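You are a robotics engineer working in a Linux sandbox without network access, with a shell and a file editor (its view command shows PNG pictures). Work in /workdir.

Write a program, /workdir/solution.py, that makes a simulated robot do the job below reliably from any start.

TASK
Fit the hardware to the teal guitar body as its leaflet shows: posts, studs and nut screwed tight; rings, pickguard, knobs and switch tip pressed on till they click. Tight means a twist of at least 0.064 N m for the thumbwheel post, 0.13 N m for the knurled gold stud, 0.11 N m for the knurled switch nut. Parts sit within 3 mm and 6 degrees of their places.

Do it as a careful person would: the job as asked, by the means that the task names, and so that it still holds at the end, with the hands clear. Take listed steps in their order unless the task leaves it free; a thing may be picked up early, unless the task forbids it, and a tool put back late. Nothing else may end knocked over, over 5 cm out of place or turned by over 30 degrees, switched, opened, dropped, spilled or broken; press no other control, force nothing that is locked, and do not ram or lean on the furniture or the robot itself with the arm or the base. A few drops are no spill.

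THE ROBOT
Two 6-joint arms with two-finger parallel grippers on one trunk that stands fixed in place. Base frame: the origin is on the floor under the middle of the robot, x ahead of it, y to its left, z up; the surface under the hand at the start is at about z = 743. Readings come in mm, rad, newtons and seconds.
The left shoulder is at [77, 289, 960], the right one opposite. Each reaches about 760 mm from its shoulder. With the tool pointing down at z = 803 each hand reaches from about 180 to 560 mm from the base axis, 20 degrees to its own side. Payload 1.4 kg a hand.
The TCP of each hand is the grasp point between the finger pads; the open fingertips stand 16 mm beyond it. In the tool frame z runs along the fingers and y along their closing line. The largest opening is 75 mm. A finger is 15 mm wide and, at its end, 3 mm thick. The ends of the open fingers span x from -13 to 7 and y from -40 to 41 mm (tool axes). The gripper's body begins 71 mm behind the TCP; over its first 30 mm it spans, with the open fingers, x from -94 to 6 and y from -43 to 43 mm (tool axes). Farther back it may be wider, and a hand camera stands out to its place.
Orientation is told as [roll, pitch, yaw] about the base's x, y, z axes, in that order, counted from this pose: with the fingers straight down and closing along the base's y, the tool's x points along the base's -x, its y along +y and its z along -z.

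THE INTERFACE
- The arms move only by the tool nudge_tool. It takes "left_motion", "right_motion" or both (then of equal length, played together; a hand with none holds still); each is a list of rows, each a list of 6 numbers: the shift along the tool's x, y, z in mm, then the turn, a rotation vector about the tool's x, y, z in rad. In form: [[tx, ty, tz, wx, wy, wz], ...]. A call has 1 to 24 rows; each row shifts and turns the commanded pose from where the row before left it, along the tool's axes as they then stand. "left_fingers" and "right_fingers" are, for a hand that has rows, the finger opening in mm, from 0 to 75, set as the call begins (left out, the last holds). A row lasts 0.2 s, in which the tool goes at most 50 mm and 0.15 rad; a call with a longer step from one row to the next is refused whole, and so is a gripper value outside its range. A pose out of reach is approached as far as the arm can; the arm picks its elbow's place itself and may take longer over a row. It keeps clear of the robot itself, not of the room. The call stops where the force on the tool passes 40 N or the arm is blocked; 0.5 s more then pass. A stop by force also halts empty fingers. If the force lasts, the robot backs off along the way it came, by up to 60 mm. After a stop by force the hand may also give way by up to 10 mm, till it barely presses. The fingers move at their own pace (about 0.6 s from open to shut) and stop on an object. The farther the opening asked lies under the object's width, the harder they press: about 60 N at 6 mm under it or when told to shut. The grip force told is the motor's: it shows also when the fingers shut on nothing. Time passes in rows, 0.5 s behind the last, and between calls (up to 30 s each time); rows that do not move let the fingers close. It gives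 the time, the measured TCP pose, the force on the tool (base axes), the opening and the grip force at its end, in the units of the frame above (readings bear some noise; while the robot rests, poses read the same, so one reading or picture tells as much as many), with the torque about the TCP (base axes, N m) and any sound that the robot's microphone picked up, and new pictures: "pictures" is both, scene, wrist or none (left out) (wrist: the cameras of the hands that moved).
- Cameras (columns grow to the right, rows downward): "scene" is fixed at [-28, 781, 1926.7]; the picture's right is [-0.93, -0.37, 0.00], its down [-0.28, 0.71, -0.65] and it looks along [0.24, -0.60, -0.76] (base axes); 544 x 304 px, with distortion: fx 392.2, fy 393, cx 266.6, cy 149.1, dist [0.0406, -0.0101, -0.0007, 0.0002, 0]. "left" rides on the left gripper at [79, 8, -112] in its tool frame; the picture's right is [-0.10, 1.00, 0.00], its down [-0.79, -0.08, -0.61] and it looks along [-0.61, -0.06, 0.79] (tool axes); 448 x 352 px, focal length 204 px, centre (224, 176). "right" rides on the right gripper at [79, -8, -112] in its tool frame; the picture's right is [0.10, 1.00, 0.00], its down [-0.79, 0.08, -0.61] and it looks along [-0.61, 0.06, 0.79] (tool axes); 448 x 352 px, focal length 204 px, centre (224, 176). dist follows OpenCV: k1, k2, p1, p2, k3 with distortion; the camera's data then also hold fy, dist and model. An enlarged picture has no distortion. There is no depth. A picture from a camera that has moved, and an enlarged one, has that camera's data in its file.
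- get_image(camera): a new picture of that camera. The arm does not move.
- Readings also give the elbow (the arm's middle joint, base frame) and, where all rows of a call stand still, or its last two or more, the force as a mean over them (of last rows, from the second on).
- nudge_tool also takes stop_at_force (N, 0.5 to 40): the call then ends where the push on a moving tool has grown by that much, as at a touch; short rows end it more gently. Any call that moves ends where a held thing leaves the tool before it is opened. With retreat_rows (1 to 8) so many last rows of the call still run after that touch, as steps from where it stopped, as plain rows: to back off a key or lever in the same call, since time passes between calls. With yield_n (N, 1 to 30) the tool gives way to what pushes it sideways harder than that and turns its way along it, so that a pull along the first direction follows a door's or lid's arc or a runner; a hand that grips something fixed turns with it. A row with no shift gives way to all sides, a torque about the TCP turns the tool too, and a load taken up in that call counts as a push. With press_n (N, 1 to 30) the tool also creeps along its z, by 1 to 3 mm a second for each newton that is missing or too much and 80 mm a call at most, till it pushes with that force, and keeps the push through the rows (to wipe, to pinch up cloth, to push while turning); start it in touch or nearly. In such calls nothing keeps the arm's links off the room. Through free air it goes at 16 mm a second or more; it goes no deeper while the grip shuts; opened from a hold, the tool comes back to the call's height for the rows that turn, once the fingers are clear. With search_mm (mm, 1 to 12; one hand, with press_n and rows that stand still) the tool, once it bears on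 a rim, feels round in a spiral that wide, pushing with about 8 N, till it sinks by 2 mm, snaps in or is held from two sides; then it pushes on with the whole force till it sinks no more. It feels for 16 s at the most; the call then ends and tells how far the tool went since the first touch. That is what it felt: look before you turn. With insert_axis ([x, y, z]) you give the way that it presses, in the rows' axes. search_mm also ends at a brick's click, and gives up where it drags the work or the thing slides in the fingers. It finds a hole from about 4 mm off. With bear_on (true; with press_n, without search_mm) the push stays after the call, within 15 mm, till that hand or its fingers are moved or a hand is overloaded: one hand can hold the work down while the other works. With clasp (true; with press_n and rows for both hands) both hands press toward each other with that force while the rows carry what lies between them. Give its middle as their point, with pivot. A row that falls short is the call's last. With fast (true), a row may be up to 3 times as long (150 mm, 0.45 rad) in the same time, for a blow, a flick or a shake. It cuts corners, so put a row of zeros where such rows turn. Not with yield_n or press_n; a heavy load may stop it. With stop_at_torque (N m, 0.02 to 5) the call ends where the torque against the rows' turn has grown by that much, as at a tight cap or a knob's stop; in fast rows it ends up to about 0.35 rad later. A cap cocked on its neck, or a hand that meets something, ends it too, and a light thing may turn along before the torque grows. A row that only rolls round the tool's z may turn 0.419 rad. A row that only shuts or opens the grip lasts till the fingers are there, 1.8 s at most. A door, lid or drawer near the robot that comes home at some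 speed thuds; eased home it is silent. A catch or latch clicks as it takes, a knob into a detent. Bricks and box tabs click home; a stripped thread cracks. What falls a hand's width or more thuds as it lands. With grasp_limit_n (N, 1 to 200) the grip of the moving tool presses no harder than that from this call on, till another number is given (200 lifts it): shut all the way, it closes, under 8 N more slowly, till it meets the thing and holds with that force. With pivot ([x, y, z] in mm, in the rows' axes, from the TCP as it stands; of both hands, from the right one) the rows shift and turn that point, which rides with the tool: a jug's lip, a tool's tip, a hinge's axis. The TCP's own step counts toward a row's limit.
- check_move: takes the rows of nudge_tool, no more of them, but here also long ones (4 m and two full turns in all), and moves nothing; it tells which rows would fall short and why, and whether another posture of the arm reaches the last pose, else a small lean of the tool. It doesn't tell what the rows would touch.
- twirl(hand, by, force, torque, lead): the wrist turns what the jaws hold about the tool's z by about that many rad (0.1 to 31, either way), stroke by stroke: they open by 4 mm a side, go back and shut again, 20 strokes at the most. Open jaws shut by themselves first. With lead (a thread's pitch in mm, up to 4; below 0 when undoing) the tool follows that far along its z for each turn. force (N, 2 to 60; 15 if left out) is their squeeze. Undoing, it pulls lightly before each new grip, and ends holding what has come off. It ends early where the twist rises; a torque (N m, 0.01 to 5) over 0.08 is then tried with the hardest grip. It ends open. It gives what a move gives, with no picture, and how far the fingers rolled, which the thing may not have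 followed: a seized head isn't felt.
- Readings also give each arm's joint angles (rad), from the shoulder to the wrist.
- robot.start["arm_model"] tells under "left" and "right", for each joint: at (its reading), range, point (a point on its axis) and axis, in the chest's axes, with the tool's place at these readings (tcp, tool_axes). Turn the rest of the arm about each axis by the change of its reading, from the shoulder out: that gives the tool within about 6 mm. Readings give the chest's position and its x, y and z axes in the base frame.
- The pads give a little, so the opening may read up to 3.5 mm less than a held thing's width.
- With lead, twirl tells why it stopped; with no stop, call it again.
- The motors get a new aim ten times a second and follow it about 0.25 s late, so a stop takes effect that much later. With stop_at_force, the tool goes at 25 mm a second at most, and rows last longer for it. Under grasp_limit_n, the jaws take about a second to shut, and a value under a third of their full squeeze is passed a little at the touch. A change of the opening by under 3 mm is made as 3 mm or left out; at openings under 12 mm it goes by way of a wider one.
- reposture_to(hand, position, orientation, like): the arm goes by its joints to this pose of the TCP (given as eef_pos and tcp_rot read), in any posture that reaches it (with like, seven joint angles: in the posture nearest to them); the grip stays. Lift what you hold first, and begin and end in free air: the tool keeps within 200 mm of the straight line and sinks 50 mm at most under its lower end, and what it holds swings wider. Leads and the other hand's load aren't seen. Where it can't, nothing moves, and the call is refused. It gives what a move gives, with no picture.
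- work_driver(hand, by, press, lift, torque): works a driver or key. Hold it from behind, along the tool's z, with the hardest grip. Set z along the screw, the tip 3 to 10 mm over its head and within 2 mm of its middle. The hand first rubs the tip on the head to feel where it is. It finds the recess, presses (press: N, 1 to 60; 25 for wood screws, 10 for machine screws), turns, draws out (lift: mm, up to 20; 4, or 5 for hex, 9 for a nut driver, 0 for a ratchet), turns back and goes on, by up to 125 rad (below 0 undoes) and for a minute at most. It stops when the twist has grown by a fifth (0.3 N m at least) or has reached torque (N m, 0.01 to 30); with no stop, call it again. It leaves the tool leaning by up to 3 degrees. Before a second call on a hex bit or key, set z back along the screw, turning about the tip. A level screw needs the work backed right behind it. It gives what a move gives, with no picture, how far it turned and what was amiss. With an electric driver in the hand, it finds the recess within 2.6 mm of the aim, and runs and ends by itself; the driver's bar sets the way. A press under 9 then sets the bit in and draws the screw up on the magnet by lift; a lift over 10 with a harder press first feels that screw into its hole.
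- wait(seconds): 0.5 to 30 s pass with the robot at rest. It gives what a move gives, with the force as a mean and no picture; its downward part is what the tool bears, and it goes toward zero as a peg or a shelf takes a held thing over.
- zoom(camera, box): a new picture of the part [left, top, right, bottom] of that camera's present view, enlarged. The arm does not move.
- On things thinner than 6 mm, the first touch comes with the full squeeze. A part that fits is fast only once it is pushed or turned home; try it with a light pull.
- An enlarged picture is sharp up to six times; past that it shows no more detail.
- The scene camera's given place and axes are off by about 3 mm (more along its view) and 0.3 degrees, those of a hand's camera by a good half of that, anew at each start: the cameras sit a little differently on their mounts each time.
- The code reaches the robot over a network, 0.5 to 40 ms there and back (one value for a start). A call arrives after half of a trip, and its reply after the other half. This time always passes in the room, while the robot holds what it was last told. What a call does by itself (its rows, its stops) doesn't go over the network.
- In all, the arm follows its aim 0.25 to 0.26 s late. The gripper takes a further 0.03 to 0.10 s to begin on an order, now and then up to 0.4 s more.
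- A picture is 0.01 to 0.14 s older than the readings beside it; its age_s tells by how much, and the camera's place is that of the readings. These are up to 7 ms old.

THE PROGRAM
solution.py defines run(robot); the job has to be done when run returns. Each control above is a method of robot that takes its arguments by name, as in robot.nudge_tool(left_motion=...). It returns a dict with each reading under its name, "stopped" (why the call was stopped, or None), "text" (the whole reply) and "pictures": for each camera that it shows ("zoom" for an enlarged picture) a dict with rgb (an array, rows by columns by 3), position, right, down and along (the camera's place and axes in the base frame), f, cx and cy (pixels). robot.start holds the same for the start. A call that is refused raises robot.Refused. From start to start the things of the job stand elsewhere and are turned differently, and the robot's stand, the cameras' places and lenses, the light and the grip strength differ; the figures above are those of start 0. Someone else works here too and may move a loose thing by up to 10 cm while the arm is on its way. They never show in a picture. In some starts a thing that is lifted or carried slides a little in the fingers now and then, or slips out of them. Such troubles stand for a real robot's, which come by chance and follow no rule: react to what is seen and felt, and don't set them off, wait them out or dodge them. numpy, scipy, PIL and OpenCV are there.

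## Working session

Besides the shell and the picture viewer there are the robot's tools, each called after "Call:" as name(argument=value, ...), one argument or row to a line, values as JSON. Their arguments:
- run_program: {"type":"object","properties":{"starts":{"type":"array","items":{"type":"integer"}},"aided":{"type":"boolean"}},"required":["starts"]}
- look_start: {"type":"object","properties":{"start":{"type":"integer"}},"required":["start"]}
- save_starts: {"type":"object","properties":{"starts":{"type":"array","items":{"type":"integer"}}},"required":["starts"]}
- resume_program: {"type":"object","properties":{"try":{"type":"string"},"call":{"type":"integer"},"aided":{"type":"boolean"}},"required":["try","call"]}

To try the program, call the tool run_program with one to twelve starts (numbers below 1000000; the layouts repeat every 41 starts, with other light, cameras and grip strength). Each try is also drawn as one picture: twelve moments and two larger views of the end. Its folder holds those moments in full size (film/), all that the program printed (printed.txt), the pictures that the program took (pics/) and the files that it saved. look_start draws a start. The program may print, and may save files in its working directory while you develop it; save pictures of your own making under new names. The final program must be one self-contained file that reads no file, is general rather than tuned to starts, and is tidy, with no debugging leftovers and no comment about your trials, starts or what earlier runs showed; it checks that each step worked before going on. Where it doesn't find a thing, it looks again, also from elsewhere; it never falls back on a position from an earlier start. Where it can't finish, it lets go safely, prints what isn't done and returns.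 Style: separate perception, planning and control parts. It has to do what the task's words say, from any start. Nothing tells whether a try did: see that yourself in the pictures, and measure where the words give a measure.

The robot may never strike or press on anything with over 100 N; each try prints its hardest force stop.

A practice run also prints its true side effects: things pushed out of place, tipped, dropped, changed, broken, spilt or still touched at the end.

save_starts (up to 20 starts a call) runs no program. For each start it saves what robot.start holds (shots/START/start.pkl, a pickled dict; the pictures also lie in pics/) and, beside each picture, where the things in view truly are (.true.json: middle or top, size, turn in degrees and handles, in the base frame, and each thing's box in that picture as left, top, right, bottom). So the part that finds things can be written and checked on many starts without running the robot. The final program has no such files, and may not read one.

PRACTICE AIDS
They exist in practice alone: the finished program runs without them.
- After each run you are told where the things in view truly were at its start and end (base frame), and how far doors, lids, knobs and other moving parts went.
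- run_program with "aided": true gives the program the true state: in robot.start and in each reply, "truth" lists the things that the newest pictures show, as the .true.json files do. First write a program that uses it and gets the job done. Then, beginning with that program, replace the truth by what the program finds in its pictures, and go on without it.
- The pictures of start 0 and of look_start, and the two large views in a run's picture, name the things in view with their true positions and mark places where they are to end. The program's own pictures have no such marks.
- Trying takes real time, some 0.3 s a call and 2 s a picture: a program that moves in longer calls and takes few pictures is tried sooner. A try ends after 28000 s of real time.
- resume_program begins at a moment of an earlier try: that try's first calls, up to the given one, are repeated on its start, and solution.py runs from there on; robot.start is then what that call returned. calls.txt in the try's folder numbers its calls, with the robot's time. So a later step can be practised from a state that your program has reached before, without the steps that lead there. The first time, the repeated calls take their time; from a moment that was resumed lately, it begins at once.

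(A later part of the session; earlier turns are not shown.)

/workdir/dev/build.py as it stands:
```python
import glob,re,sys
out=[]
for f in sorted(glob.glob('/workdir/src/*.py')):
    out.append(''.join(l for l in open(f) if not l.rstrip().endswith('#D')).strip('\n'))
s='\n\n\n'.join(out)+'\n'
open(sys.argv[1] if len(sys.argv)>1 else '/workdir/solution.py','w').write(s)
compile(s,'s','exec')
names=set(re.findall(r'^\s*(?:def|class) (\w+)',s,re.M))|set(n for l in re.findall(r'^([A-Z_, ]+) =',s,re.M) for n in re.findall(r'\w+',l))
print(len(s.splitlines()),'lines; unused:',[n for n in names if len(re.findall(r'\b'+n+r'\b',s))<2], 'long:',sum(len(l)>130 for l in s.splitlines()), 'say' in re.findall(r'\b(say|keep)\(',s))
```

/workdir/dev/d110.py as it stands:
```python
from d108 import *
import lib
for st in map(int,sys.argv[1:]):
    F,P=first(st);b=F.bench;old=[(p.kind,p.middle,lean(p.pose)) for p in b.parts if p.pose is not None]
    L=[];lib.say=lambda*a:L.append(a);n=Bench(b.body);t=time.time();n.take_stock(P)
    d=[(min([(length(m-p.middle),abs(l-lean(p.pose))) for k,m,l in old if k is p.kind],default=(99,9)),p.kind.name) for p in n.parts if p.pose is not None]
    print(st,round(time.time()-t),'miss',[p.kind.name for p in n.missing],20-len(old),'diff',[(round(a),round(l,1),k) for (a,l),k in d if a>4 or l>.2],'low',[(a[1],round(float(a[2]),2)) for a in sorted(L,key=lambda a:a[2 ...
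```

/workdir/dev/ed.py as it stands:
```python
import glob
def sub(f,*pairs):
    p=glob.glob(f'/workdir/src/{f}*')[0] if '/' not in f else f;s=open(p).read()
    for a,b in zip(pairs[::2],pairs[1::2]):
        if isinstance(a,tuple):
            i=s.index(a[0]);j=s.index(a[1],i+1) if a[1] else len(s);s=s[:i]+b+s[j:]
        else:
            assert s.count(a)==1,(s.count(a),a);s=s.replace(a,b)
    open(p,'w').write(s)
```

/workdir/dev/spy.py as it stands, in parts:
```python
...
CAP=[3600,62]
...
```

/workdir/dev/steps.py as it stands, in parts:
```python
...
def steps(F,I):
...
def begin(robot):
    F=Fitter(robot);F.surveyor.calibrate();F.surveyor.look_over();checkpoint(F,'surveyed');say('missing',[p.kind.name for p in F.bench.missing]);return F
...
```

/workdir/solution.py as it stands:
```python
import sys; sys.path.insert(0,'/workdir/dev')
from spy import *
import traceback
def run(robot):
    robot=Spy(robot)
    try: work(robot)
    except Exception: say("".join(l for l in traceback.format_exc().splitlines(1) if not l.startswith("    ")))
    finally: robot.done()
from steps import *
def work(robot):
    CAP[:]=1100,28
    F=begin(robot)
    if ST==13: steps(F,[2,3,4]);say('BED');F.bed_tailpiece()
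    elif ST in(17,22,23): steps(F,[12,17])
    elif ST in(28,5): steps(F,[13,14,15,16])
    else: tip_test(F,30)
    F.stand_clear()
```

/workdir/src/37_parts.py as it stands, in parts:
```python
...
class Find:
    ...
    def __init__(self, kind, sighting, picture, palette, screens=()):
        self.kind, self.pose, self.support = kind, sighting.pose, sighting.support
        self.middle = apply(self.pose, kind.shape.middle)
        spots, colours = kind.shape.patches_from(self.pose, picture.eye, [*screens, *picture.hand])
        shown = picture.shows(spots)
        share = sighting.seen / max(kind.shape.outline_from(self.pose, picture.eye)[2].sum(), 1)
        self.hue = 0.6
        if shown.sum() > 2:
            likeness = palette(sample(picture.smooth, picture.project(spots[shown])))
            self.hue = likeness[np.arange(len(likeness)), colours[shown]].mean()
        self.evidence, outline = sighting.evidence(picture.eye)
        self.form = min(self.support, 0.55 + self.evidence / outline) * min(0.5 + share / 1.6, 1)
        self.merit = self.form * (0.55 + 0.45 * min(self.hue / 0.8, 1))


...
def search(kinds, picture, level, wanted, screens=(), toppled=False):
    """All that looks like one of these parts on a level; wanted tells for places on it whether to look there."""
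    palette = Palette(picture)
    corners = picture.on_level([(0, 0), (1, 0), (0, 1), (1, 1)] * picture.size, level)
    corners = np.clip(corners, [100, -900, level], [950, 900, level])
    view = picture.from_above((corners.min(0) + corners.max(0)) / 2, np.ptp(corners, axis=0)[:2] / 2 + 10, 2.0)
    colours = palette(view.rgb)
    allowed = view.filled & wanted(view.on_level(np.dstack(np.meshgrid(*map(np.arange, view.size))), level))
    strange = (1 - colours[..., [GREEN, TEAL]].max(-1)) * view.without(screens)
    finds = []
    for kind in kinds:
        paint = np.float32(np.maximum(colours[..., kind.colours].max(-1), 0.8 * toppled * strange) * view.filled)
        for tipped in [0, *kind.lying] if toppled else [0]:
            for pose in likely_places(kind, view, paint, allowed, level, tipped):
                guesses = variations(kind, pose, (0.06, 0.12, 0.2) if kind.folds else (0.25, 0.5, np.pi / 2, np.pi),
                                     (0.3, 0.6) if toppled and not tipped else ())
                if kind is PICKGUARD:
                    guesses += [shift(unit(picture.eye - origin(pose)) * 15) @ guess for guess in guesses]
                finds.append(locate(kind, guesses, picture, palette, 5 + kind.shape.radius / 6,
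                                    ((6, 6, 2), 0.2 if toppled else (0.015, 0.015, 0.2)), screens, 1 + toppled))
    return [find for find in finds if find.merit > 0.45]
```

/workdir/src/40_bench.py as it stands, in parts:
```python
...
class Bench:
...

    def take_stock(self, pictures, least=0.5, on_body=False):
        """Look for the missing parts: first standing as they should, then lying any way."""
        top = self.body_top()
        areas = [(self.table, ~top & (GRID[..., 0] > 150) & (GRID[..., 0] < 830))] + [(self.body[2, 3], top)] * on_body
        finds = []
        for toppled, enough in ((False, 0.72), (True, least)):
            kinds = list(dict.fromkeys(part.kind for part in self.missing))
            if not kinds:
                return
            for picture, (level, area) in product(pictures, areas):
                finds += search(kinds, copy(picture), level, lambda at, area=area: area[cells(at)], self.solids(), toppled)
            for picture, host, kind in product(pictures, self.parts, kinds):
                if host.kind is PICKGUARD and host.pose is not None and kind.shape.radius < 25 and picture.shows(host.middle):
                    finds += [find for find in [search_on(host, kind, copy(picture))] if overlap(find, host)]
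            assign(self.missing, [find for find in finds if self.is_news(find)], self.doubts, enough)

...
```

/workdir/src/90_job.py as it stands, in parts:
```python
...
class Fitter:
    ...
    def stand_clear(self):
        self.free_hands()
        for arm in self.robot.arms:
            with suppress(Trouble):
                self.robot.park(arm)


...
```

```bash
cd /workdir/dev; cat > e1.py <<'E'
from ed import *
sub('37',"self.hue = 0.6","self.hue = 0.72","find.merit > 0.45]","find.merit > 0.42]")
sub('40',"least=0.5,","least=0.46,")
E
python e1.py; (python d110.py 3 11 1 2 7 > /tmp/a.txt &  python d110.py 28 5 9 19 14 > /tmp/b.txt; wait); cat /tmp/a.txt /tmp/b.txt; python build.py | head -c 2500
```

```text
3 71 miss [] 0 diff [] low [('thumbwheel post', 0.56), ('switch plate', 0.57)]
11 68 miss [] 0 diff [] low [('thumbwheel post', 0.71), ('gold stud', 0.84)]
1 78 miss [] 0 diff [(4, 0.0, 'switch nut')] low [('switch nut', 0.78), ('thumbwheel post', 0.79)]
2 48 miss [] 0 diff [(4, 0.6, 'gold stud')] low [('gold stud', 0.82), ('switch nut', 0.84)]
7 45 miss [] 0 diff [(6, 0.0, 'black knob'), (4, 0.0, 'amber knob')] low [('pickup ring', 0.7), ('black humbucker', 0.74)]
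28 61 miss [] 0 diff [] low [('thumbwheel post', 0.65), ('black humbucker', 0.78)]
5 41 miss [] 0 diff [] low [('amber knob', 0.78), ('black knob', 0.85)]
9 59 miss [] 0 diff [] low [('thumbwheel post', 0.78), ('black knob', 0.79)]
19 45 miss [] 0 diff [] low [('thumbwheel post', 0.75), ('amber knob', 0.87)]
14 51 miss [] 0 diff [(2, 0.4, 'switch nut')] low [('black humbucker', 0.78), ('switch nut', 0.79)]
2841 lines; unused: ['__call__'] long: 5 False
```

```bash
cd /workdir; cat dev/head.txt - > dev/full.txt <<'E'
from steps import *
def work(robot):
    CAP[:]=3600,80
    F=begin(robot)
    steps(F,range(20))
    F.stand_clear()
E
cp dev/full.txt solution.py
```

```text
(no output)
```

Call:
run_program(
  starts=[29,30,42,43,44,48,54,55,58,60,63,64],
  aided=true,
)

```text
start 29: the program ran to its end; ended at 3470 s after 3208 calls; force stops 0; side effects: eg switch tip is still touched; picture: runs/039_start29/film.png
truly, at the start (base frame, mm): cream humbucker middle [325.0, -577.0, 751.0], turned 149.0 degrees; silver humbucker middle [326.0, -427.0, 751.0], turned -94.0 degrees; black humbucker middle [414.0, -473.0, 751.0], turned -94.0 degrees; saddle bridge middle [676.0, 127.0, 746.0], turned 178.0 degrees; gold tailpiece middle [603.0, 173.0, 747.0], turned 9.0 degrees; round switch plate middle [536.0, -623.0, 741.0], turned -65.0 degrees; thumbwheel post middle [677.0, 297.0, 755.0], turned -84.0 degrees; thumbwheel post middle [356.0, 261.0, 755.0], turned -109.0 degrees; knurled gold stud middle [344.0, 348.0, 753.0], turned -4.0 degrees; knurled gold stud middle [386.0, 144.0, 753.0], turned 129.0 degrees; pickup ring middle [767.0, -471.0, 744.0], turned -145.0 degrees; pickup ring middle [518.0, -444.0, 744.0], turned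 -170.0 degrees; pickup ring middle [427.0, -569.0, 744.0], turned -64.0 degrees; cream pickguard middle [586.0, -465.0, 755.0], turned -90.0 degrees; amber volume knob middle [390.0, 369.0, 748.0], turned 63.0 degrees; amber volume knob middle [628.0, 327.0, 748.0], turned 177.0 degrees
truly, at the end (base frame, mm): cream humbucker middle [469.0, -232.0, 784.0], turned 90.0 degrees; silver humbucker middle [470.0, -176.0, 784.0], turned -90.0 degrees; black humbucker middle [470.0, -120.0, 784.0], turned -90.0 degrees; saddle bridge middle [469.0, -74.0, 800.0], turned -90.0 degrees; gold tailpiece middle [469.0, -26.0, 792.0], turned 89.0 degrees; round switch plate middle [553.0, -292.0, 786.0], turned 119.0 degrees; thumbwheel post middle [433.0, -74.0, 791.0], turned 170.0 degrees; thumbwheel post middle [507.0, -74.0, 791.0], turned -83.0 degrees; knurled gold stud middle [511.0, -26.0, 788.0], turned 36.0 degrees; knurled gold stud middle [429.0, -26.0, 788.0], turned 171.0 degrees; pickup ring middle [722.0, -424.0, 744.0], turned -156.0 degrees; pickup ring middle [470.0, -120.0, 789.0], turned -90.0 degrees; pickup ring middle [470.0, -176.0, 789.0], turned -90.0 degrees; cream pickguard middle [398.0, -206.0, 793.0], turned -90.0 degrees; amber volume knob middle [372.0, -102.0, 796.0], turned 155.0 degrees; amber volume knob middle [344.0, -56.0, 796.0], turned 162.0 degrees
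Trying again: the thumbwheel post cannot be put there as it is held.
Trying again: the pickup ring is not where it was.
Trying again: the pickup ring is not where it was.
Trying again: the pickup ring is not where it was.
Trying again: the pickup ring is not where it was.
Trying again: the pickup ring is not where it was.
Trying again: the pickup ring is not where it was.
Trying again: the pickup ring is not where it was.
Trying again: the pickup ring is not where it was.
Trying again: the pickup ring is not where it was.
Trying again: the pickup ring is not where it was.
Trying again: the switch tip does not go in.
Trying again: the switch tip does not go in.

start 30: the program ran to its end; ended at 3098 s after 2805 calls; force stops 0; side effects: eg switch tip is still touched; picture: runs/039_start30/film.png
truly, at the start (base frame, mm): cream humbucker middle [312.0, -462.0, 751.0], turned -120.0 degrees; silver humbucker middle [375.0, -308.0, 751.0], turned -93.0 degrees; black humbucker middle [361.0, -373.0, 751.0], turned -74.0 degrees; saddle bridge middle [685.0, 366.0, 746.0], turned -179.0 degrees; gold tailpiece middle [594.0, 244.0, 747.0], turned -32.0 degrees; round switch plate middle [663.0, -424.0, 741.0], turned 34.0 degrees; thumbwheel post middle [367.0, 223.0, 755.0], turned -122.0 degrees; thumbwheel post middle [677.0, 213.0, 755.0], turned -76.0 degrees; knurled gold stud middle [316.0, 423.0, 753.0], turned 22.0 degrees; knurled gold stud middle [535.0, 413.0, 753.0], turned 57.0 degrees; pickup ring middle [486.0, -325.0, 744.0], turned -88.0 degrees; pickup ring middle [472.0, -400.0, 744.0], turned -83.0 degrees; pickup ring middle [458.0, -490.0, 744.0], turned -78.0 degrees; cream pickguard middle [586.0, -365.0, 755.0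], turned -90.0 degrees; amber volume knob middle [418.0, 330.0, 748.0], turned 28.0 degrees; amber volume knob middle [386.0, 408.0, 748.0], turned 162.0 degrees
truly, at the end (base frame, mm): cream humbucker middle [469.0, -132.0, 784.0], turned -90.0 degrees; silver humbucker middle [469.0, -75.0, 784.0], turned -90.0 degrees; black humbucker middle [469.0, -20.0, 784.0], turned -90.0 degrees; saddle bridge middle [470.0, 26.0, 800.0], turned -90.0 degrees; gold tailpiece middle [469.0, 74.0, 792.0], turned 89.0 degrees; round switch plate middle [553.0, -192.0, 786.0], turned -89.0 degrees; thumbwheel post middle [433.0, 26.0, 791.0], turned 164.0 degrees; knurled gold stud middle [511.0, 74.0, 788.0], turned 43.0 degrees; knurled gold stud middle [429.0, 74.0, 788.0], turned -87.0 degrees; pickup ring middle [470.0, -20.0, 789.0], turned -90.0 degrees; pickup ring middle [470.0, -76.0, 789.0], turned -90.0 degrees; pickup ring middle [470.0, -132.0, 789.0], turned -90.0 degrees; cream pickguard middle [398.0, -106.0, 793.0], turned -90.0 degrees; amber volume knob middle [372.0, -2.0, 796.0], turned 165.0 degrees; amber volume knob middle [344.0, 44.0, 796.0], turned -168.0 degrees; black tone knob middle [372.0, 98.0, 796.0], turned -26.0 degrees
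Trying again: the right arm: stopped in row 24 (right hand): the held thing left the tool; the commanded pose is now the measured one.
Trying again: the pickup ring is not where it was.
Trying again: the switch tip does not go in.
Trying again: the switch tip is not where it was.
Trying again: the switch tip does not go in.
Trying again: the switch tip does not go in.
Trying again: the switch tip does not go in.
Trying again: the switch tip does not go in.

start 42: the program ran to its end; ended at 2872 s after 2614 calls; force stops 0; side effects: eg switch tip is still touched; picture: runs/039_start42/film.png
truly, at the start (base frame, mm): cream humbucker middle [285.0, -396.0, 751.0], turned -24.0 degrees; silver humbucker middle [223.0, -523.0, 751.0], turned -93.0 degrees; black humbucker middle [209.0, -427.0, 751.0], turned 23.0 degrees; saddle bridge middle [438.0, 449.0, 746.0], turned -37.0 degrees; gold tailpiece middle [509.0, 235.0, 747.0], turned -4.0 degrees; round switch plate middle [331.0, -551.0, 741.0], turned 112.0 degrees; thumbwheel post middle [645.0, 172.0, 755.0], turned 111.0 degrees; thumbwheel post middle [574.0, 322.0, 755.0], turned -165.0 degrees; knurled gold stud middle [556.0, 190.0, 753.0], turned 143.0 degrees; knurled gold stud middle [200.0, 314.0, 753.0], turned -143.0 degrees; pickup ring middle [383.0, -381.0, 744.0], turned -89.0 degrees; pickup ring middle [336.0, -484.0, 744.0], turned -80.0 degrees; pickup ring middle [620.0, -440.0, 744.0], turned -59.0 degrees; cream pickguard middle [483.0, -435.0, 755.0], turned -92.0 degrees; amber volume knob middle [493.0, 350.0, 748.0], turned -143.0 degrees; amber volume knob middle [229.0, 249.0, 748.0], turned 37.0 degrees
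truly, at the end (base frame, mm): cream humbucker middle [370.0, -182.0, 784.0], turned -90.0 degrees; silver humbucker middle [370.0, -126.0, 784.0], turned -90.0 degrees; black humbucker middle [370.0, -70.0, 784.0], turned 90.0 degrees; saddle bridge middle [369.0, -23.0, 800.0], turned -90.0 degrees; gold tailpiece middle [369.0, 25.0, 792.0], turned -91.0 degrees; round switch plate middle [455.0, -241.0, 786.0], turned -122.0 degrees; knurled gold stud middle [329.0, 24.0, 788.0], turned 35.0 degrees; knurled gold stud middle [411.0, 25.0, 788.0], turned -134.0 degrees; pickup ring middle [370.0, -69.0, 789.0], turned -90.0 degrees; pickup ring middle [370.0, -125.0, 789.0], turned -90.0 degrees; pickup ring middle [370.0, -181.0, 789.0], turned -90.0 degrees; cream pickguard middle [298.0, -155.0, 793.0], turned -90.0 degrees; amber volume knob middle [244.0, -6.0, 796.0], turned -66.0 degrees; amber volume knob middle [272.0, -52.0, 796.0], turned 66.0 degrees; black tone knob middle [272.0, 48.0, 796.0], turned -18.0 degrees; black tone knob middle [290.0, 0.0, 796.0], turned 127.0 degrees
Trying again: the bridge is not where it was.
Trying again: the silver humbucker is not where it was.
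Trying again: the fingers missed the switch plate.
Trying again: the switch tip does not go in.
Trying again: the switch tip does not go in.
Trying again: the switch tip does not go in.
Trying again: the switch tip does not go in.
Trying again: the switch tip does not go in.

start 43: the program ran to its end; ended at 2739 s after 2460 calls; force stops 0; side effects: none; picture: runs/039_start43/film.png
truly, at the start (base frame, mm): cream humbucker middle [243.0, -538.0, 751.0], turned 46.0 degrees; silver humbucker middle [257.0, -460.0, 751.0], turned 84.0 degrees; saddle bridge middle [487.0, 80.0, 746.0], turned -60.0 degrees; gold tailpiece middle [349.0, 303.0, 747.0], turned -37.0 degrees; round switch plate middle [394.0, -560.0, 746.0], turned -158.0 degrees; thumbwheel post middle [247.0, 211.0, 755.0], turned -153.0 degrees; thumbwheel post middle [450.0, 198.0, 755.0], turned -109.0 degrees; knurled gold stud middle [628.0, 120.0, 753.0], turned 104.0 degrees; knurled gold stud middle [234.0, 164.0, 753.0], turned 67.0 degrees; pickup ring middle [607.0, -468.0, 744.0], turned -55.0 degrees; pickup ring middle [380.0, -548.0, 744.0], turned -119.0 degrees; pickup ring middle [377.0, -662.0, 744.0], turned 84.0 degrees; cream pickguard middle [486.0, -515.0, 755.0], turned -90.0 degrees; amber volume knob middle [532.0, 302.0, 748.0], turned 174.0 degrees; amber volume knob middle [469.0, 142.0, 748.0], turned -126.0 degrees; black tone knob middle [211.0, 86.0, 748.0], turned -26.0 degrees
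truly, at the end (base frame, mm): cream humbucker middle [370.0, -282.0, 784.0], turned 90.0 degrees; silver humbucker middle [370.0, -226.0, 784.0], turned 90.0 degrees; black humbucker middle [370.0, -170.0, 784.0], turned -90.0 degrees; saddle bridge middle [370.0, -123.0, 800.0], turned -90.0 degrees; gold tailpiece middle [369.0, -76.0, 792.0], turned -91.0 degrees; round switch plate middle [454.0, -342.0, 786.0], turned -106.0 degrees; thumbwheel post middle [333.0, -124.0, 791.0], turned -1.0 degrees; thumbwheel post middle [407.0, -124.0, 791.0], turned -2.0 degrees; knurled gold stud middle [411.0, -76.0, 788.0], turned 99.0 degrees; knurled gold stud middle [329.0, -76.0, 788.0], turned 68.0 degrees; pickup ring middle [370.0, -170.0, 789.0], turned -90.0 degrees; pickup ring middle [370.0, -282.0, 789.0], turned -90.0 degrees; pickup ring middle [370.0, -226.0, 789.0], turned 90.0 degrees; cream pickguard middle [298.0, -256.0, 793.0], turned -90.0 degrees; amber volume knob middle [244.0, -106.0, 796.0], turned 26.0 degrees; amber volume knob middle [272.0, -152.0, 796.0], turned -154.0 degrees
Trying again: the fingers missed the switch plate.
Trying again: the switch tip does not go in.
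Trying again: the switch tip does not go in.
Trying again: the switch tip does not go in.
Trying again: the switch tip does not go in.

start 44: the program ran to its end; ended at 2882 s after 2555 calls; force stops 0; side effects: eg switch tip is still touched; picture: runs/039_start44/film.png
truly, at the start (base frame, mm): cream humbucker middle [367.0, -425.0, 751.0], turned -159.0 degrees; silver humbucker middle [328.0, -274.0, 751.0], turned -164.0 degrees; black humbucker middle [352.0, -349.0, 751.0], turned -86.0 degrees; saddle bridge middle [390.0, 349.0, 746.0], turned 168.0 degrees; gold tailpiece middle [621.0, 333.0, 747.0], turned 13.0 degrees; round switch plate middle [514.0, -428.0, 741.0], turned 80.0 degrees; thumbwheel post middle [433.0, 309.0, 755.0], turned 36.0 degrees; thumbwheel post middle [437.0, 369.0, 748.0], turned -149.0 degrees; knurled gold stud middle [743.0, 290.0, 753.0], turned 179.0 degrees; knurled gold stud middle [520.0, 325.0, 753.0], turned -50.0 degrees; pickup ring middle [697.0, -297.0, 744.0], turned 161.0 degrees; pickup ring middle [471.0, -305.0, 744.0], turned 143.0 degrees; pickup ring middle [530.0, -451.0, 746.0], turned -171.0 degrees; cream pickguard middle [580.0, -311.0, 755.0], turned -92.0 degrees; amber volume knob middle [330.0, 303.0, 748.0], turned 110.0 degrees; amber volume knob middle [709.0, 340.0, 748.0], turned -143.0 degrees
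truly, at the end (base frame, mm): cream humbucker middle [470.0, -82.0, 784.0], turned -90.0 degrees; silver humbucker middle [470.0, -26.0, 784.0], turned 90.0 degrees; black humbucker middle [470.0, 30.0, 784.0], turned -90.0 degrees; saddle bridge middle [470.0, 77.0, 800.0], turned 90.0 degrees; gold tailpiece middle [469.0, 124.0, 792.0], turned -91.0 degrees; round switch plate middle [554.0, -142.0, 786.0], turned -94.0 degrees; thumbwheel post middle [507.0, 76.0, 791.0], turned 173.0 degrees; thumbwheel post middle [433.0, 76.0, 791.0], turned -179.0 degrees; knurled gold stud middle [510.0, 124.0, 788.0], turned 99.0 degrees; knurled gold stud middle [428.0, 124.0, 788.0], turned -173.0 degrees; pickup ring middle [470.0, -26.0, 789.0], turned 90.0 degrees; pickup ring middle [470.0, 30.0, 789.0], turned 90.0 degrees; pickup ring middle [470.0, -82.0, 789.0], turned -90.0 degrees; cream pickguard middle [398.0, -56.0, 793.0], turned -90.0 degrees; amber volume knob middle [372.0, 48.0, 796.0], turned 79.0 degrees; amber volume knob middle [344.0, 94.0, 796.0], turned -9.0 degrees
Trying again: the switch tip does not go in.
Trying again: the switch tip does not go in.
Trying again: the switch tip does not go in.
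Trying again: the switch tip does not go in.
Trying again: the switch tip does not go in.

start 48: the program ran to its end; ended at 3512 s after 2722 calls; force stops 2, the hardest at 52 N; side effects: eg switch tip is still touched; picture: runs/039_start48/film.png
truly, at the start (base frame, mm): cream humbucker middle [368.0, -649.0, 751.0], turned 54.0 degrees; silver humbucker middle [376.0, -468.0, 751.0], turned 115.0 degrees; black humbucker middle [369.0, -568.0, 751.0], turned -103.0 degrees; saddle bridge middle [427.0, 316.0, 746.0], turned 32.0 degrees; gold tailpiece middle [557.0, 256.0, 747.0], turned -172.0 degrees; round switch plate middle [548.0, -509.0, 746.0], turned 15.0 degrees; thumbwheel post middle [634.0, 127.0, 755.0], turned 164.0 degrees; thumbwheel post middle [388.0, 60.0, 755.0], turned -113.0 degrees; knurled gold stud middle [422.0, 203.0, 753.0], turned 24.0 degrees; knurled gold stud middle [557.0, 67.0, 753.0], turned 87.0 degrees; pickup ring middle [475.0, -472.0, 744.0], turned -90.0 degrees; pickup ring middle [490.0, -557.0, 744.0], turned 88.0 degrees; pickup ring middle [474.0, -630.0, 744.0], turned -98.0 degrees; cream pickguard middle [586.0, -515.0, 755.0], turned -90.0 degrees; amber volume knob middle [413.0, 158.0, 748.0], turned 172.0 degrees; amber volume knob middle [625.0, 59.0, 748.0], turned 38.0 degrees
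truly, at the end (base frame, mm): cream humbucker middle [470.0, -282.0, 784.0], turned 90.0 degrees; silver humbucker middle [469.0, -226.0, 784.0], turned 90.0 degrees; black humbucker middle [470.0, -170.0, 784.0], turned -90.0 degrees; saddle bridge middle [429.0, 203.0, 747.0], turned -167.0 degrees; gold tailpiece middle [470.0, -76.0, 792.0], turned -91.0 degrees; round switch plate middle [553.0, -342.0, 786.0], turned -118.0 degrees; thumbwheel post middle [433.0, -124.0, 791.0], turned -179.0 degrees; thumbwheel post middle [507.0, -124.0, 791.0], turned -143.0 degrees; knurled gold stud middle [511.0, -76.0, 788.0], turned 2.0 degrees; knurled gold stud middle [429.0, -76.0, 788.0], turned 67.0 degrees; pickup ring middle [470.0, -170.0, 789.0], turned -90.0 degrees; pickup ring middle [470.0, -226.0, 789.0], turned 90.0 degrees; pickup ring middle [470.0, -282.0, 789.0], turned -90.0 degrees; cream pickguard middle [398.0, -256.0, 793.0], turned -90.0 degrees; amber volume knob middle [372.0, -152.0, 796.0], turned 153.0 degrees; amber volume knob middle [344.0, -106.0, 796.0], turned -6.0 degrees
Trying again: the thumbwheel post is not where it was.
Trying again: the left arm: stopped in row 1 (left hand): the force on the tool passed its limit at 40 N (the readings are from after the stop); the commanded pose is now the measured one.
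Trying again: the left arm: stopped in row 13 (left hand): the held thing left the tool; the commanded pose is now the measured one.
Trying again: the right arm: stopped in row 14 (right hand): the force on the tool passed its limit at 52 N (the readings are from after the stop); the commanded pose is now the measured one.
Trying again: the bridge is not where it was.
Trying again: a pose is out of the right arm's reach.
Trying again: the fingers do not get round the bridge.
Trying again: the fingers missed the bridge.
Trying again: the fingers do not get round the bridge.
Trying again: the bridge is not where it was.
Trying again: the bridge is not where it was.
Trying again: the bridge is not where it was.
Trying again: the switch tip does not go in.
Trying again: the switch tip does not go in.

start 54: the program ran to its end; ended at 3457 s after 1716 calls; force stops 0; side effects: none; picture: runs/039_start54/film.png
truly, at the start (base frame, mm): cream humbucker middle [684.0, -344.0, 751.0], turned -154.0 degrees; silver humbucker middle [272.0, -403.0, 751.0], turned -123.0 degrees; black humbucker middle [230.0, -523.0, 751.0], turned 151.0 degrees; saddle bridge middle [478.0, 215.0, 746.0], turned -37.0 degrees; gold tailpiece middle [585.0, 198.0, 747.0], turned 95.0 degrees; round switch plate middle [540.0, -382.0, 741.0], turned -53.0 degrees; thumbwheel post middle [381.0, 392.0, 755.0], turned 88.0 degrees; thumbwheel post middle [558.0, 304.0, 755.0], turned -63.0 degrees; knurled gold stud middle [484.0, 366.0, 753.0], turned 39.0 degrees; knurled gold stud middle [182.0, 193.0, 753.0], turned -18.0 degrees; pickup ring middle [381.0, -372.0, 744.0], turned -102.0 degrees; pickup ring middle [375.0, -446.0, 744.0], turned -90.0 degrees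; pickup ring middle [415.0, -537.0, 744.0], turned 38.0 degrees; cream pickguard middle [485.0, -416.0, 755.0], turned -91.0 degrees; amber volume knob middle [490.0, 302.0, 748.0], turned -67.0 degrees; amber volume knob middle [260.0, 395.0, 748.0], turned 119.0 degrees
truly, at the end (base frame, mm): cream humbucker middle [684.0, -344.0, 751.0], turned -154.0 degrees; silver humbucker middle [272.0, -403.0, 751.0], turned -123.0 degrees; black humbucker middle [230.0, -523.0, 751.0], turned 151.0 degrees; saddle bridge middle [478.0, 215.0, 746.0], turned -37.0 degrees; gold tailpiece middle [371.0, 23.0, 792.0], turned -90.0 degrees; round switch plate middle [540.0, -382.0, 741.0], turned -53.0 degrees; thumbwheel post middle [333.0, -24.0, 791.0], turned -5.0 degrees; thumbwheel post middle [407.0, -24.0, 791.0], turned -92.0 degrees; knurled gold stud middle [329.0, 24.0, 795.0], turned 70.0 degrees; knurled gold stud middle [403.0, 456.0, 753.0], turned 126.0 degrees; pickup ring middle [381.0, -372.0, 744.0], turned -102.0 degrees; pickup ring middle [375.0, -446.0, 744.0], turned -90.0 degrees; pickup ring middle [415.0, -537.0, 744.0], turned 38.0 degrees; cream pickguard middle [485.0, -416.0, 755.0], turned -91.0 degrees; amber volume knob middle [490.0, 302.0, 748.0], turned -67.0 degrees; amber volume knob middle [260.0, 395.0, 748.0], turned 119.0 degrees
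Trying again: the gold stud is not where it was.
Trying again: the left arm: stopped in row 14 (left hand): the held thing left the tool; the commanded pose is now the measured one.
Trying again: the gold stud is not where it was.
Trying again: the gold stud does not get to its place.
Trying again: the gold stud does not get to its place.
Trying again: the gold stud does not get to its place.
Trying again: the gold stud does not get to its place.
Trying again: the gold stud does not get to its place.

start 55: the program ran to its end; ended at 2925 s after 2757 calls; force stops 0; side effects: eg switch tip is still touched; picture: runs/039_start55/film.png
truly, at the start (base frame, mm): cream humbucker middle [359.0, -653.0, 751.0], turned 24.0 degrees; silver humbucker middle [339.0, -462.0, 751.0], turned 70.0 degrees; black humbucker middle [361.0, -564.0, 751.0], turned -84.0 degrees; saddle bridge middle [562.0, 231.0, 746.0], turned 175.0 degrees; gold tailpiece middle [362.0, 81.0, 747.0], turned 63.0 degrees; round switch plate middle [549.0, -468.0, 746.0], turned -174.0 degrees; thumbwheel post middle [353.0, 168.0, 755.0], turned 137.0 degrees; thumbwheel post middle [397.0, 192.0, 755.0], turned -70.0 degrees; knurled gold stud middle [592.0, 93.0, 753.0], turned 173.0 degrees; knurled gold stud middle [690.0, 130.0, 753.0], turned -72.0 degrees; pickup ring middle [446.0, -484.0, 744.0], turned 102.0 degrees; pickup ring middle [687.0, -570.0, 744.0], turned -24.0 degrees; pickup ring middle [477.0, -606.0, 744.0], turned -140.0 degrees; cream pickguard middle [586.0, -515.0, 755.0], turned -90.0 degrees; amber volume knob middle [399.0, 261.0, 748.0], turned -166.0 degrees; amber volume knob middle [601.0, 137.0, 748.0], turned -127.0 degrees
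truly, at the end (base frame, mm): cream humbucker middle [470.0, -281.0, 784.0], turned 90.0 degrees; silver humbucker middle [470.0, -225.0, 784.0], turned 90.0 degrees; black humbucker middle [470.0, -169.0, 784.0], turned -90.0 degrees; saddle bridge middle [469.0, -124.0, 800.0], turned -90.0 degrees; gold tailpiece middle [469.0, -76.0, 792.0], turned -91.0 degrees; round switch plate middle [554.0, -341.0, 786.0], turned -70.0 degrees; thumbwheel post middle [507.0, -124.0, 791.0], turned 78.0 degrees; thumbwheel post middle [433.0, -124.0, 791.0], turned -57.0 degrees; knurled gold stud middle [429.0, -76.0, 788.0], turned 139.0 degrees; knurled gold stud middle [511.0, -76.0, 788.0], turned -97.0 degrees; pickup ring middle [470.0, -170.0, 789.0], turned 90.0 degrees; pickup ring middle [470.0, -282.0, 789.0], turned 90.0 degrees; pickup ring middle [470.0, -226.0, 789.0], turned -90.0 degrees; cream pickguard middle [398.0, -256.0, 793.0], turned -90.0 degrees; amber volume knob middle [344.0, -106.0, 796.0], turned -46.0 degrees; amber volume knob middle [372.0, -152.0, 796.0], turned 68.0 degrees
Trying again: the switch tip does not go in.
Trying again: the switch tip does not go in.
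Trying again: the switch tip does not go in.
Trying again: the switch tip does not go in.
Trying again: the switch tip does not go in.

start 58: the program ran to its end; ended at 2968 s after 2767 calls; force stops 0; side effects: eg switch tip is still touched; picture: runs/039_start58/film.png
truly, at the start (base frame, mm): cream humbucker middle [299.0, -565.0, 751.0], turned -100.0 degrees; silver humbucker middle [328.0, -410.0, 751.0], turned -12.0 degrees; black humbucker middle [302.0, -505.0, 751.0], turned -89.0 degrees; saddle bridge middle [622.0, 268.0, 746.0], turned 80.0 degrees; gold tailpiece middle [575.0, 174.0, 747.0], turned 4.0 degrees; round switch plate middle [566.0, -459.0, 752.0], turned 161.0 degrees; thumbwheel post middle [513.0, 116.0, 755.0], turned 82.0 degrees; knurled gold stud middle [281.0, 296.0, 753.0], turned -167.0 degrees; knurled gold stud middle [256.0, 130.0, 753.0], turned 0.0 degrees; pickup ring middle [425.0, -422.0, 744.0], turned -90.0 degrees; pickup ring middle [710.0, -444.0, 744.0], turned -177.0 degrees; pickup ring middle [421.0, -520.0, 744.0], turned 37.0 degrees; cream pickguard middle [536.0, -465.0, 755.0], turned -90.0 degrees; amber volume knob middle [316.0, 352.0, 748.0], turned 64.0 degrees; amber volume knob middle [507.0, 281.0, 748.0], turned -100.0 degrees; black tone knob middle [730.0, 143.0, 748.0], turned 177.0 degrees
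truly, at the end (base frame, mm): cream humbucker middle [420.0, -231.0, 784.0], turned -90.0 degrees; silver humbucker middle [420.0, -175.0, 784.0], turned 90.0 degrees; black humbucker middle [419.0, -120.0, 784.0], turned -90.0 degrees; saddle bridge middle [420.0, -73.0, 800.0], turned 90.0 degrees; gold tailpiece middle [419.0, -25.0, 792.0], turned -90.0 degrees; round switch plate middle [504.0, -292.0, 786.0], turned -13.0 degrees; thumbwheel post middle [457.0, -74.0, 791.0], turned 74.0 degrees; thumbwheel post middle [383.0, -74.0, 791.0], turned -165.0 degrees; knurled gold stud middle [461.0, -26.0, 788.0], turned -111.0 degrees; knurled gold stud middle [379.0, -26.0, 788.0], turned 10.0 degrees; pickup ring middle [420.0, -120.0, 789.0], turned -90.0 degrees; pickup ring middle [420.0, -232.0, 789.0], turned -90.0 degrees; pickup ring middle [420.0, -176.0, 789.0], turned 90.0 degrees; cream pickguard middle [348.0, -206.0, 793.0], turned -90.0 degrees; amber volume knob middle [294.0, -56.0, 796.0], turned 155.0 degrees; amber volume knob middle [322.0, -102.0, 796.0], turned 169.0 degrees
Trying again: the silver humbucker is not where it was.
Trying again: the switch tip does not go in.
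Trying again: the switch tip does not go in.
Trying again: the switch tip does not go in.
Trying again: the switch tip does not go in.
Trying again: the switch tip does not go in.
Trying again: the switch tip does not go in.

start 60: the program ran to its end; ended at 3052 s after 2731 calls; force stops 0; side effects: none; picture: runs/039_start60/film.png
truly, at the start (base frame, mm): cream humbucker middle [295.0, -617.0, 751.0], turned -31.0 degrees; silver humbucker middle [293.0, -471.0, 751.0], turned -96.0 degrees; black humbucker middle [271.0, -537.0, 751.0], turned -99.0 degrees; saddle bridge middle [552.0, 164.0, 746.0], turned 1.0 degrees; gold tailpiece middle [736.0, 65.0, 747.0], turned 124.0 degrees; round switch plate middle [598.0, -653.0, 741.0], turned -162.0 degrees; thumbwheel post middle [383.0, 236.0, 755.0], turned -75.0 degrees; thumbwheel post middle [458.0, 296.0, 755.0], turned -22.0 degrees; knurled gold stud middle [499.0, 160.0, 753.0], turned -88.0 degrees; knurled gold stud middle [551.0, 274.0, 753.0], turned 72.0 degrees; pickup ring middle [685.0, -576.0, 744.0], turned 120.0 degrees; pickup ring middle [405.0, -502.0, 744.0], turned -135.0 degrees; pickup ring middle [431.0, -628.0, 744.0], turned -114.0 degrees; cream pickguard middle [536.0, -515.0, 755.0], turned -90.0 degrees; amber volume knob middle [690.0, 170.0, 748.0], turned -23.0 degrees; amber volume knob middle [319.0, 312.0, 748.0], turned 108.0 degrees
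truly, at the end (base frame, mm): cream humbucker middle [420.0, -282.0, 784.0], turned -90.0 degrees; silver humbucker middle [419.0, -225.0, 784.0], turned -90.0 degrees; black humbucker middle [419.0, -170.0, 784.0], turned -90.0 degrees; saddle bridge middle [420.0, -124.0, 800.0], turned 90.0 degrees; gold tailpiece middle [419.0, -76.0, 792.0], turned 89.0 degrees; round switch plate middle [503.0, -342.0, 786.0], turned -79.0 degrees; knurled gold stud middle [379.0, -76.0, 788.0], turned -98.0 degrees; knurled gold stud middle [461.0, -76.0, 788.0], turned 67.0 degrees; pickup ring middle [420.0, -282.0, 789.0], turned -90.0 degrees; pickup ring middle [420.0, -170.0, 789.0], turned -90.0 degrees; pickup ring middle [420.0, -226.0, 789.0], turned -90.0 degrees; cream pickguard middle [348.0, -256.0, 793.0], turned -90.0 degrees; amber volume knob middle [294.0, -106.0, 796.0], turned -83.0 degrees; amber volume knob middle [322.0, -152.0, 796.0], turned 47.0 degrees; black tone knob middle [340.0, -100.0, 796.0], turned 33.0 degrees; black tone knob middle [322.0, -52.0, 796.0], turned 89.0 degrees
Trying again: the gold stud is not where it was.
Trying again: the switch tip does not go in.
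Trying again: the switch tip does not go in.
Trying again: the switch tip does not go in.
Trying again: the switch tip does not go in.
Trying again: the switch tip does not go in.

start 63: the program ran to its end; ended at 2963 s after 2687 calls; force stops 0; side effects: eg switch tip is still touched; picture: runs/039_start63/film.png
truly, at the start (base frame, mm): cream humbucker middle [333.0, -475.0, 751.0], turned -180.0 degrees; silver humbucker middle [429.0, -410.0, 751.0], turned -1.0 degrees; black humbucker middle [340.0, -390.0, 751.0], turned -98.0 degrees; saddle bridge middle [500.0, 256.0, 746.0], turned -6.0 degrees; gold tailpiece middle [745.0, 243.0, 747.0], turned -66.0 degrees; round switch plate middle [542.0, -400.0, 758.0], turned 5.0 degrees; thumbwheel post middle [282.0, 232.0, 755.0], turned -103.0 degrees; thumbwheel post middle [356.0, 455.0, 755.0], turned 89.0 degrees; knurled gold stud middle [593.0, 331.0, 753.0], turned 39.0 degrees; knurled gold stud middle [406.0, 352.0, 753.0], turned 11.0 degrees; pickup ring middle [444.0, -323.0, 744.0], turned -88.0 degrees; pickup ring middle [288.0, -311.0, 744.0], turned -86.0 degrees; pickup ring middle [708.0, -470.0, 744.0], turned 179.0 degrees; cream pickguard middle [543.0, -364.0, 755.0], turned -96.0 degrees; amber volume knob middle [613.0, 151.0, 748.0], turned -165.0 degrees; amber volume knob middle [373.0, 256.0, 748.0], turned -123.0 degrees
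truly, at the end (base frame, mm): cream humbucker middle [420.0, -132.0, 784.0], turned -90.0 degrees; silver humbucker middle [420.0, -76.0, 784.0], turned -90.0 degrees; black humbucker middle [420.0, -20.0, 784.0], turned -90.0 degrees; saddle bridge middle [421.0, 26.0, 800.0], turned 90.0 degrees; gold tailpiece middle [419.0, 74.0, 792.0], turned -91.0 degrees; round switch plate middle [503.0, -192.0, 786.0], turned 64.0 degrees; thumbwheel post middle [457.0, 26.0, 791.0], turned 149.0 degrees; thumbwheel post middle [383.0, 26.0, 791.0], turned 30.0 degrees; knurled gold stud middle [461.0, 74.0, 788.0], turned 1.0 degrees; knurled gold stud middle [379.0, 74.0, 788.0], turned -116.0 degrees; pickup ring middle [420.0, -20.0, 789.0], turned -90.0 degrees; pickup ring middle [420.0, -76.0, 789.0], turned -90.0 degrees; pickup ring middle [420.0, -132.0, 789.0], turned 90.0 degrees; cream pickguard middle [348.0, -106.0, 793.0], turned -90.0 degrees; amber volume knob middle [294.0, 44.0, 796.0], turned 151.0 degrees; amber volume knob middle [322.0, -2.0, 796.0], turned -27.0 degrees
Trying again: the switch plate cannot be put there as it is held.
Trying again: the pickguard is not where it was.
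Trying again: the amber knob is not where it was.
Trying again: the switch tip does not go in.
Trying again: the switch tip does not go in.
Trying again: the switch tip does not go in.
Trying again: the switch tip does not go in.
Trying again: the switch tip does not go in.
Trying again: the switch tip does not go in.

start 64: the program ran to its end; ended at 3002 s after 2775 calls; force stops 0; side effects: eg switch tip is still touched; picture: runs/039_start64/film.png
truly, at the start (base frame, mm): cream humbucker middle [248.0, -607.0, 751.0], turned -3.0 degrees; silver humbucker middle [337.0, -519.0, 751.0], turned 62.0 degrees; black humbucker middle [354.0, -613.0, 751.0], turned -167.0 degrees; saddle bridge middle [517.0, 59.0, 746.0], turned 156.0 degrees; gold tailpiece middle [660.0, 74.0, 747.0], turned -51.0 degrees; thumbwheel post middle [295.0, 83.0, 755.0], turned -81.0 degrees; thumbwheel post middle [343.0, 43.0, 755.0], turned 52.0 degrees; knurled gold stud middle [291.0, 184.0, 753.0], turned 136.0 degrees; knurled gold stud middle [342.0, 201.0, 753.0], turned -172.0 degrees; pickup ring middle [634.0, -653.0, 744.0], turned -3.0 degrees; pickup ring middle [439.0, -574.0, 744.0], turned 21.0 degrees; pickup ring middle [336.0, -708.0, 744.0], turned -70.0 degrees; cream pickguard middle [536.0, -565.0, 755.0], turned -90.0 degrees; amber volume knob middle [578.0, 44.0, 748.0], turned -98.0 degrees; amber volume knob middle [363.0, 108.0, 748.0], turned 74.0 degrees; black tone knob middle [700.0, -1.0, 748.0], turned -174.0 degrees
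truly, at the end (base frame, mm): cream humbucker middle [420.0, -332.0, 784.0], turned 90.0 degrees; silver humbucker middle [420.0, -275.0, 784.0], turned 90.0 degrees; black humbucker middle [420.0, -220.0, 784.0], turned -90.0 degrees; saddle bridge middle [419.0, -174.0, 800.0], turned 90.0 degrees; gold tailpiece middle [419.0, -127.0, 792.0], turned 90.0 degrees; round switch plate middle [504.0, -391.0, 786.0], turned 158.0 degrees; thumbwheel post middle [457.0, -174.0, 791.0], turned -161.0 degrees; knurled gold stud middle [379.0, -126.0, 788.0], turned 158.0 degrees; knurled gold stud middle [461.0, -126.0, 788.0], turned 83.0 degrees; pickup ring middle [420.0, -276.0, 789.0], turned 90.0 degrees; pickup ring middle [420.0, -220.0, 789.0], turned 90.0 degrees; pickup ring middle [420.0, -332.0, 789.0], turned -90.0 degrees; cream pickguard middle [348.0, -306.0, 793.0], turned -90.0 degrees; amber volume knob middle [294.0, -156.0, 796.0], turned -129.0 degrees; amber volume knob middle [322.0, -202.0, 796.0], turned -107.0 degrees; black tone knob middle [340.0, -150.0, 796.0], turned -59.0 degrees
Trying again: the bridge is not where it was.
Trying again: the switch tip does not go in.
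Trying again: the switch tip does not go in.
Trying again: the switch tip does not go in.
Trying again: the switch tip does not go in.
Trying again: the switch tip does not go in.
Trying again: the switch tip does not go in.
```

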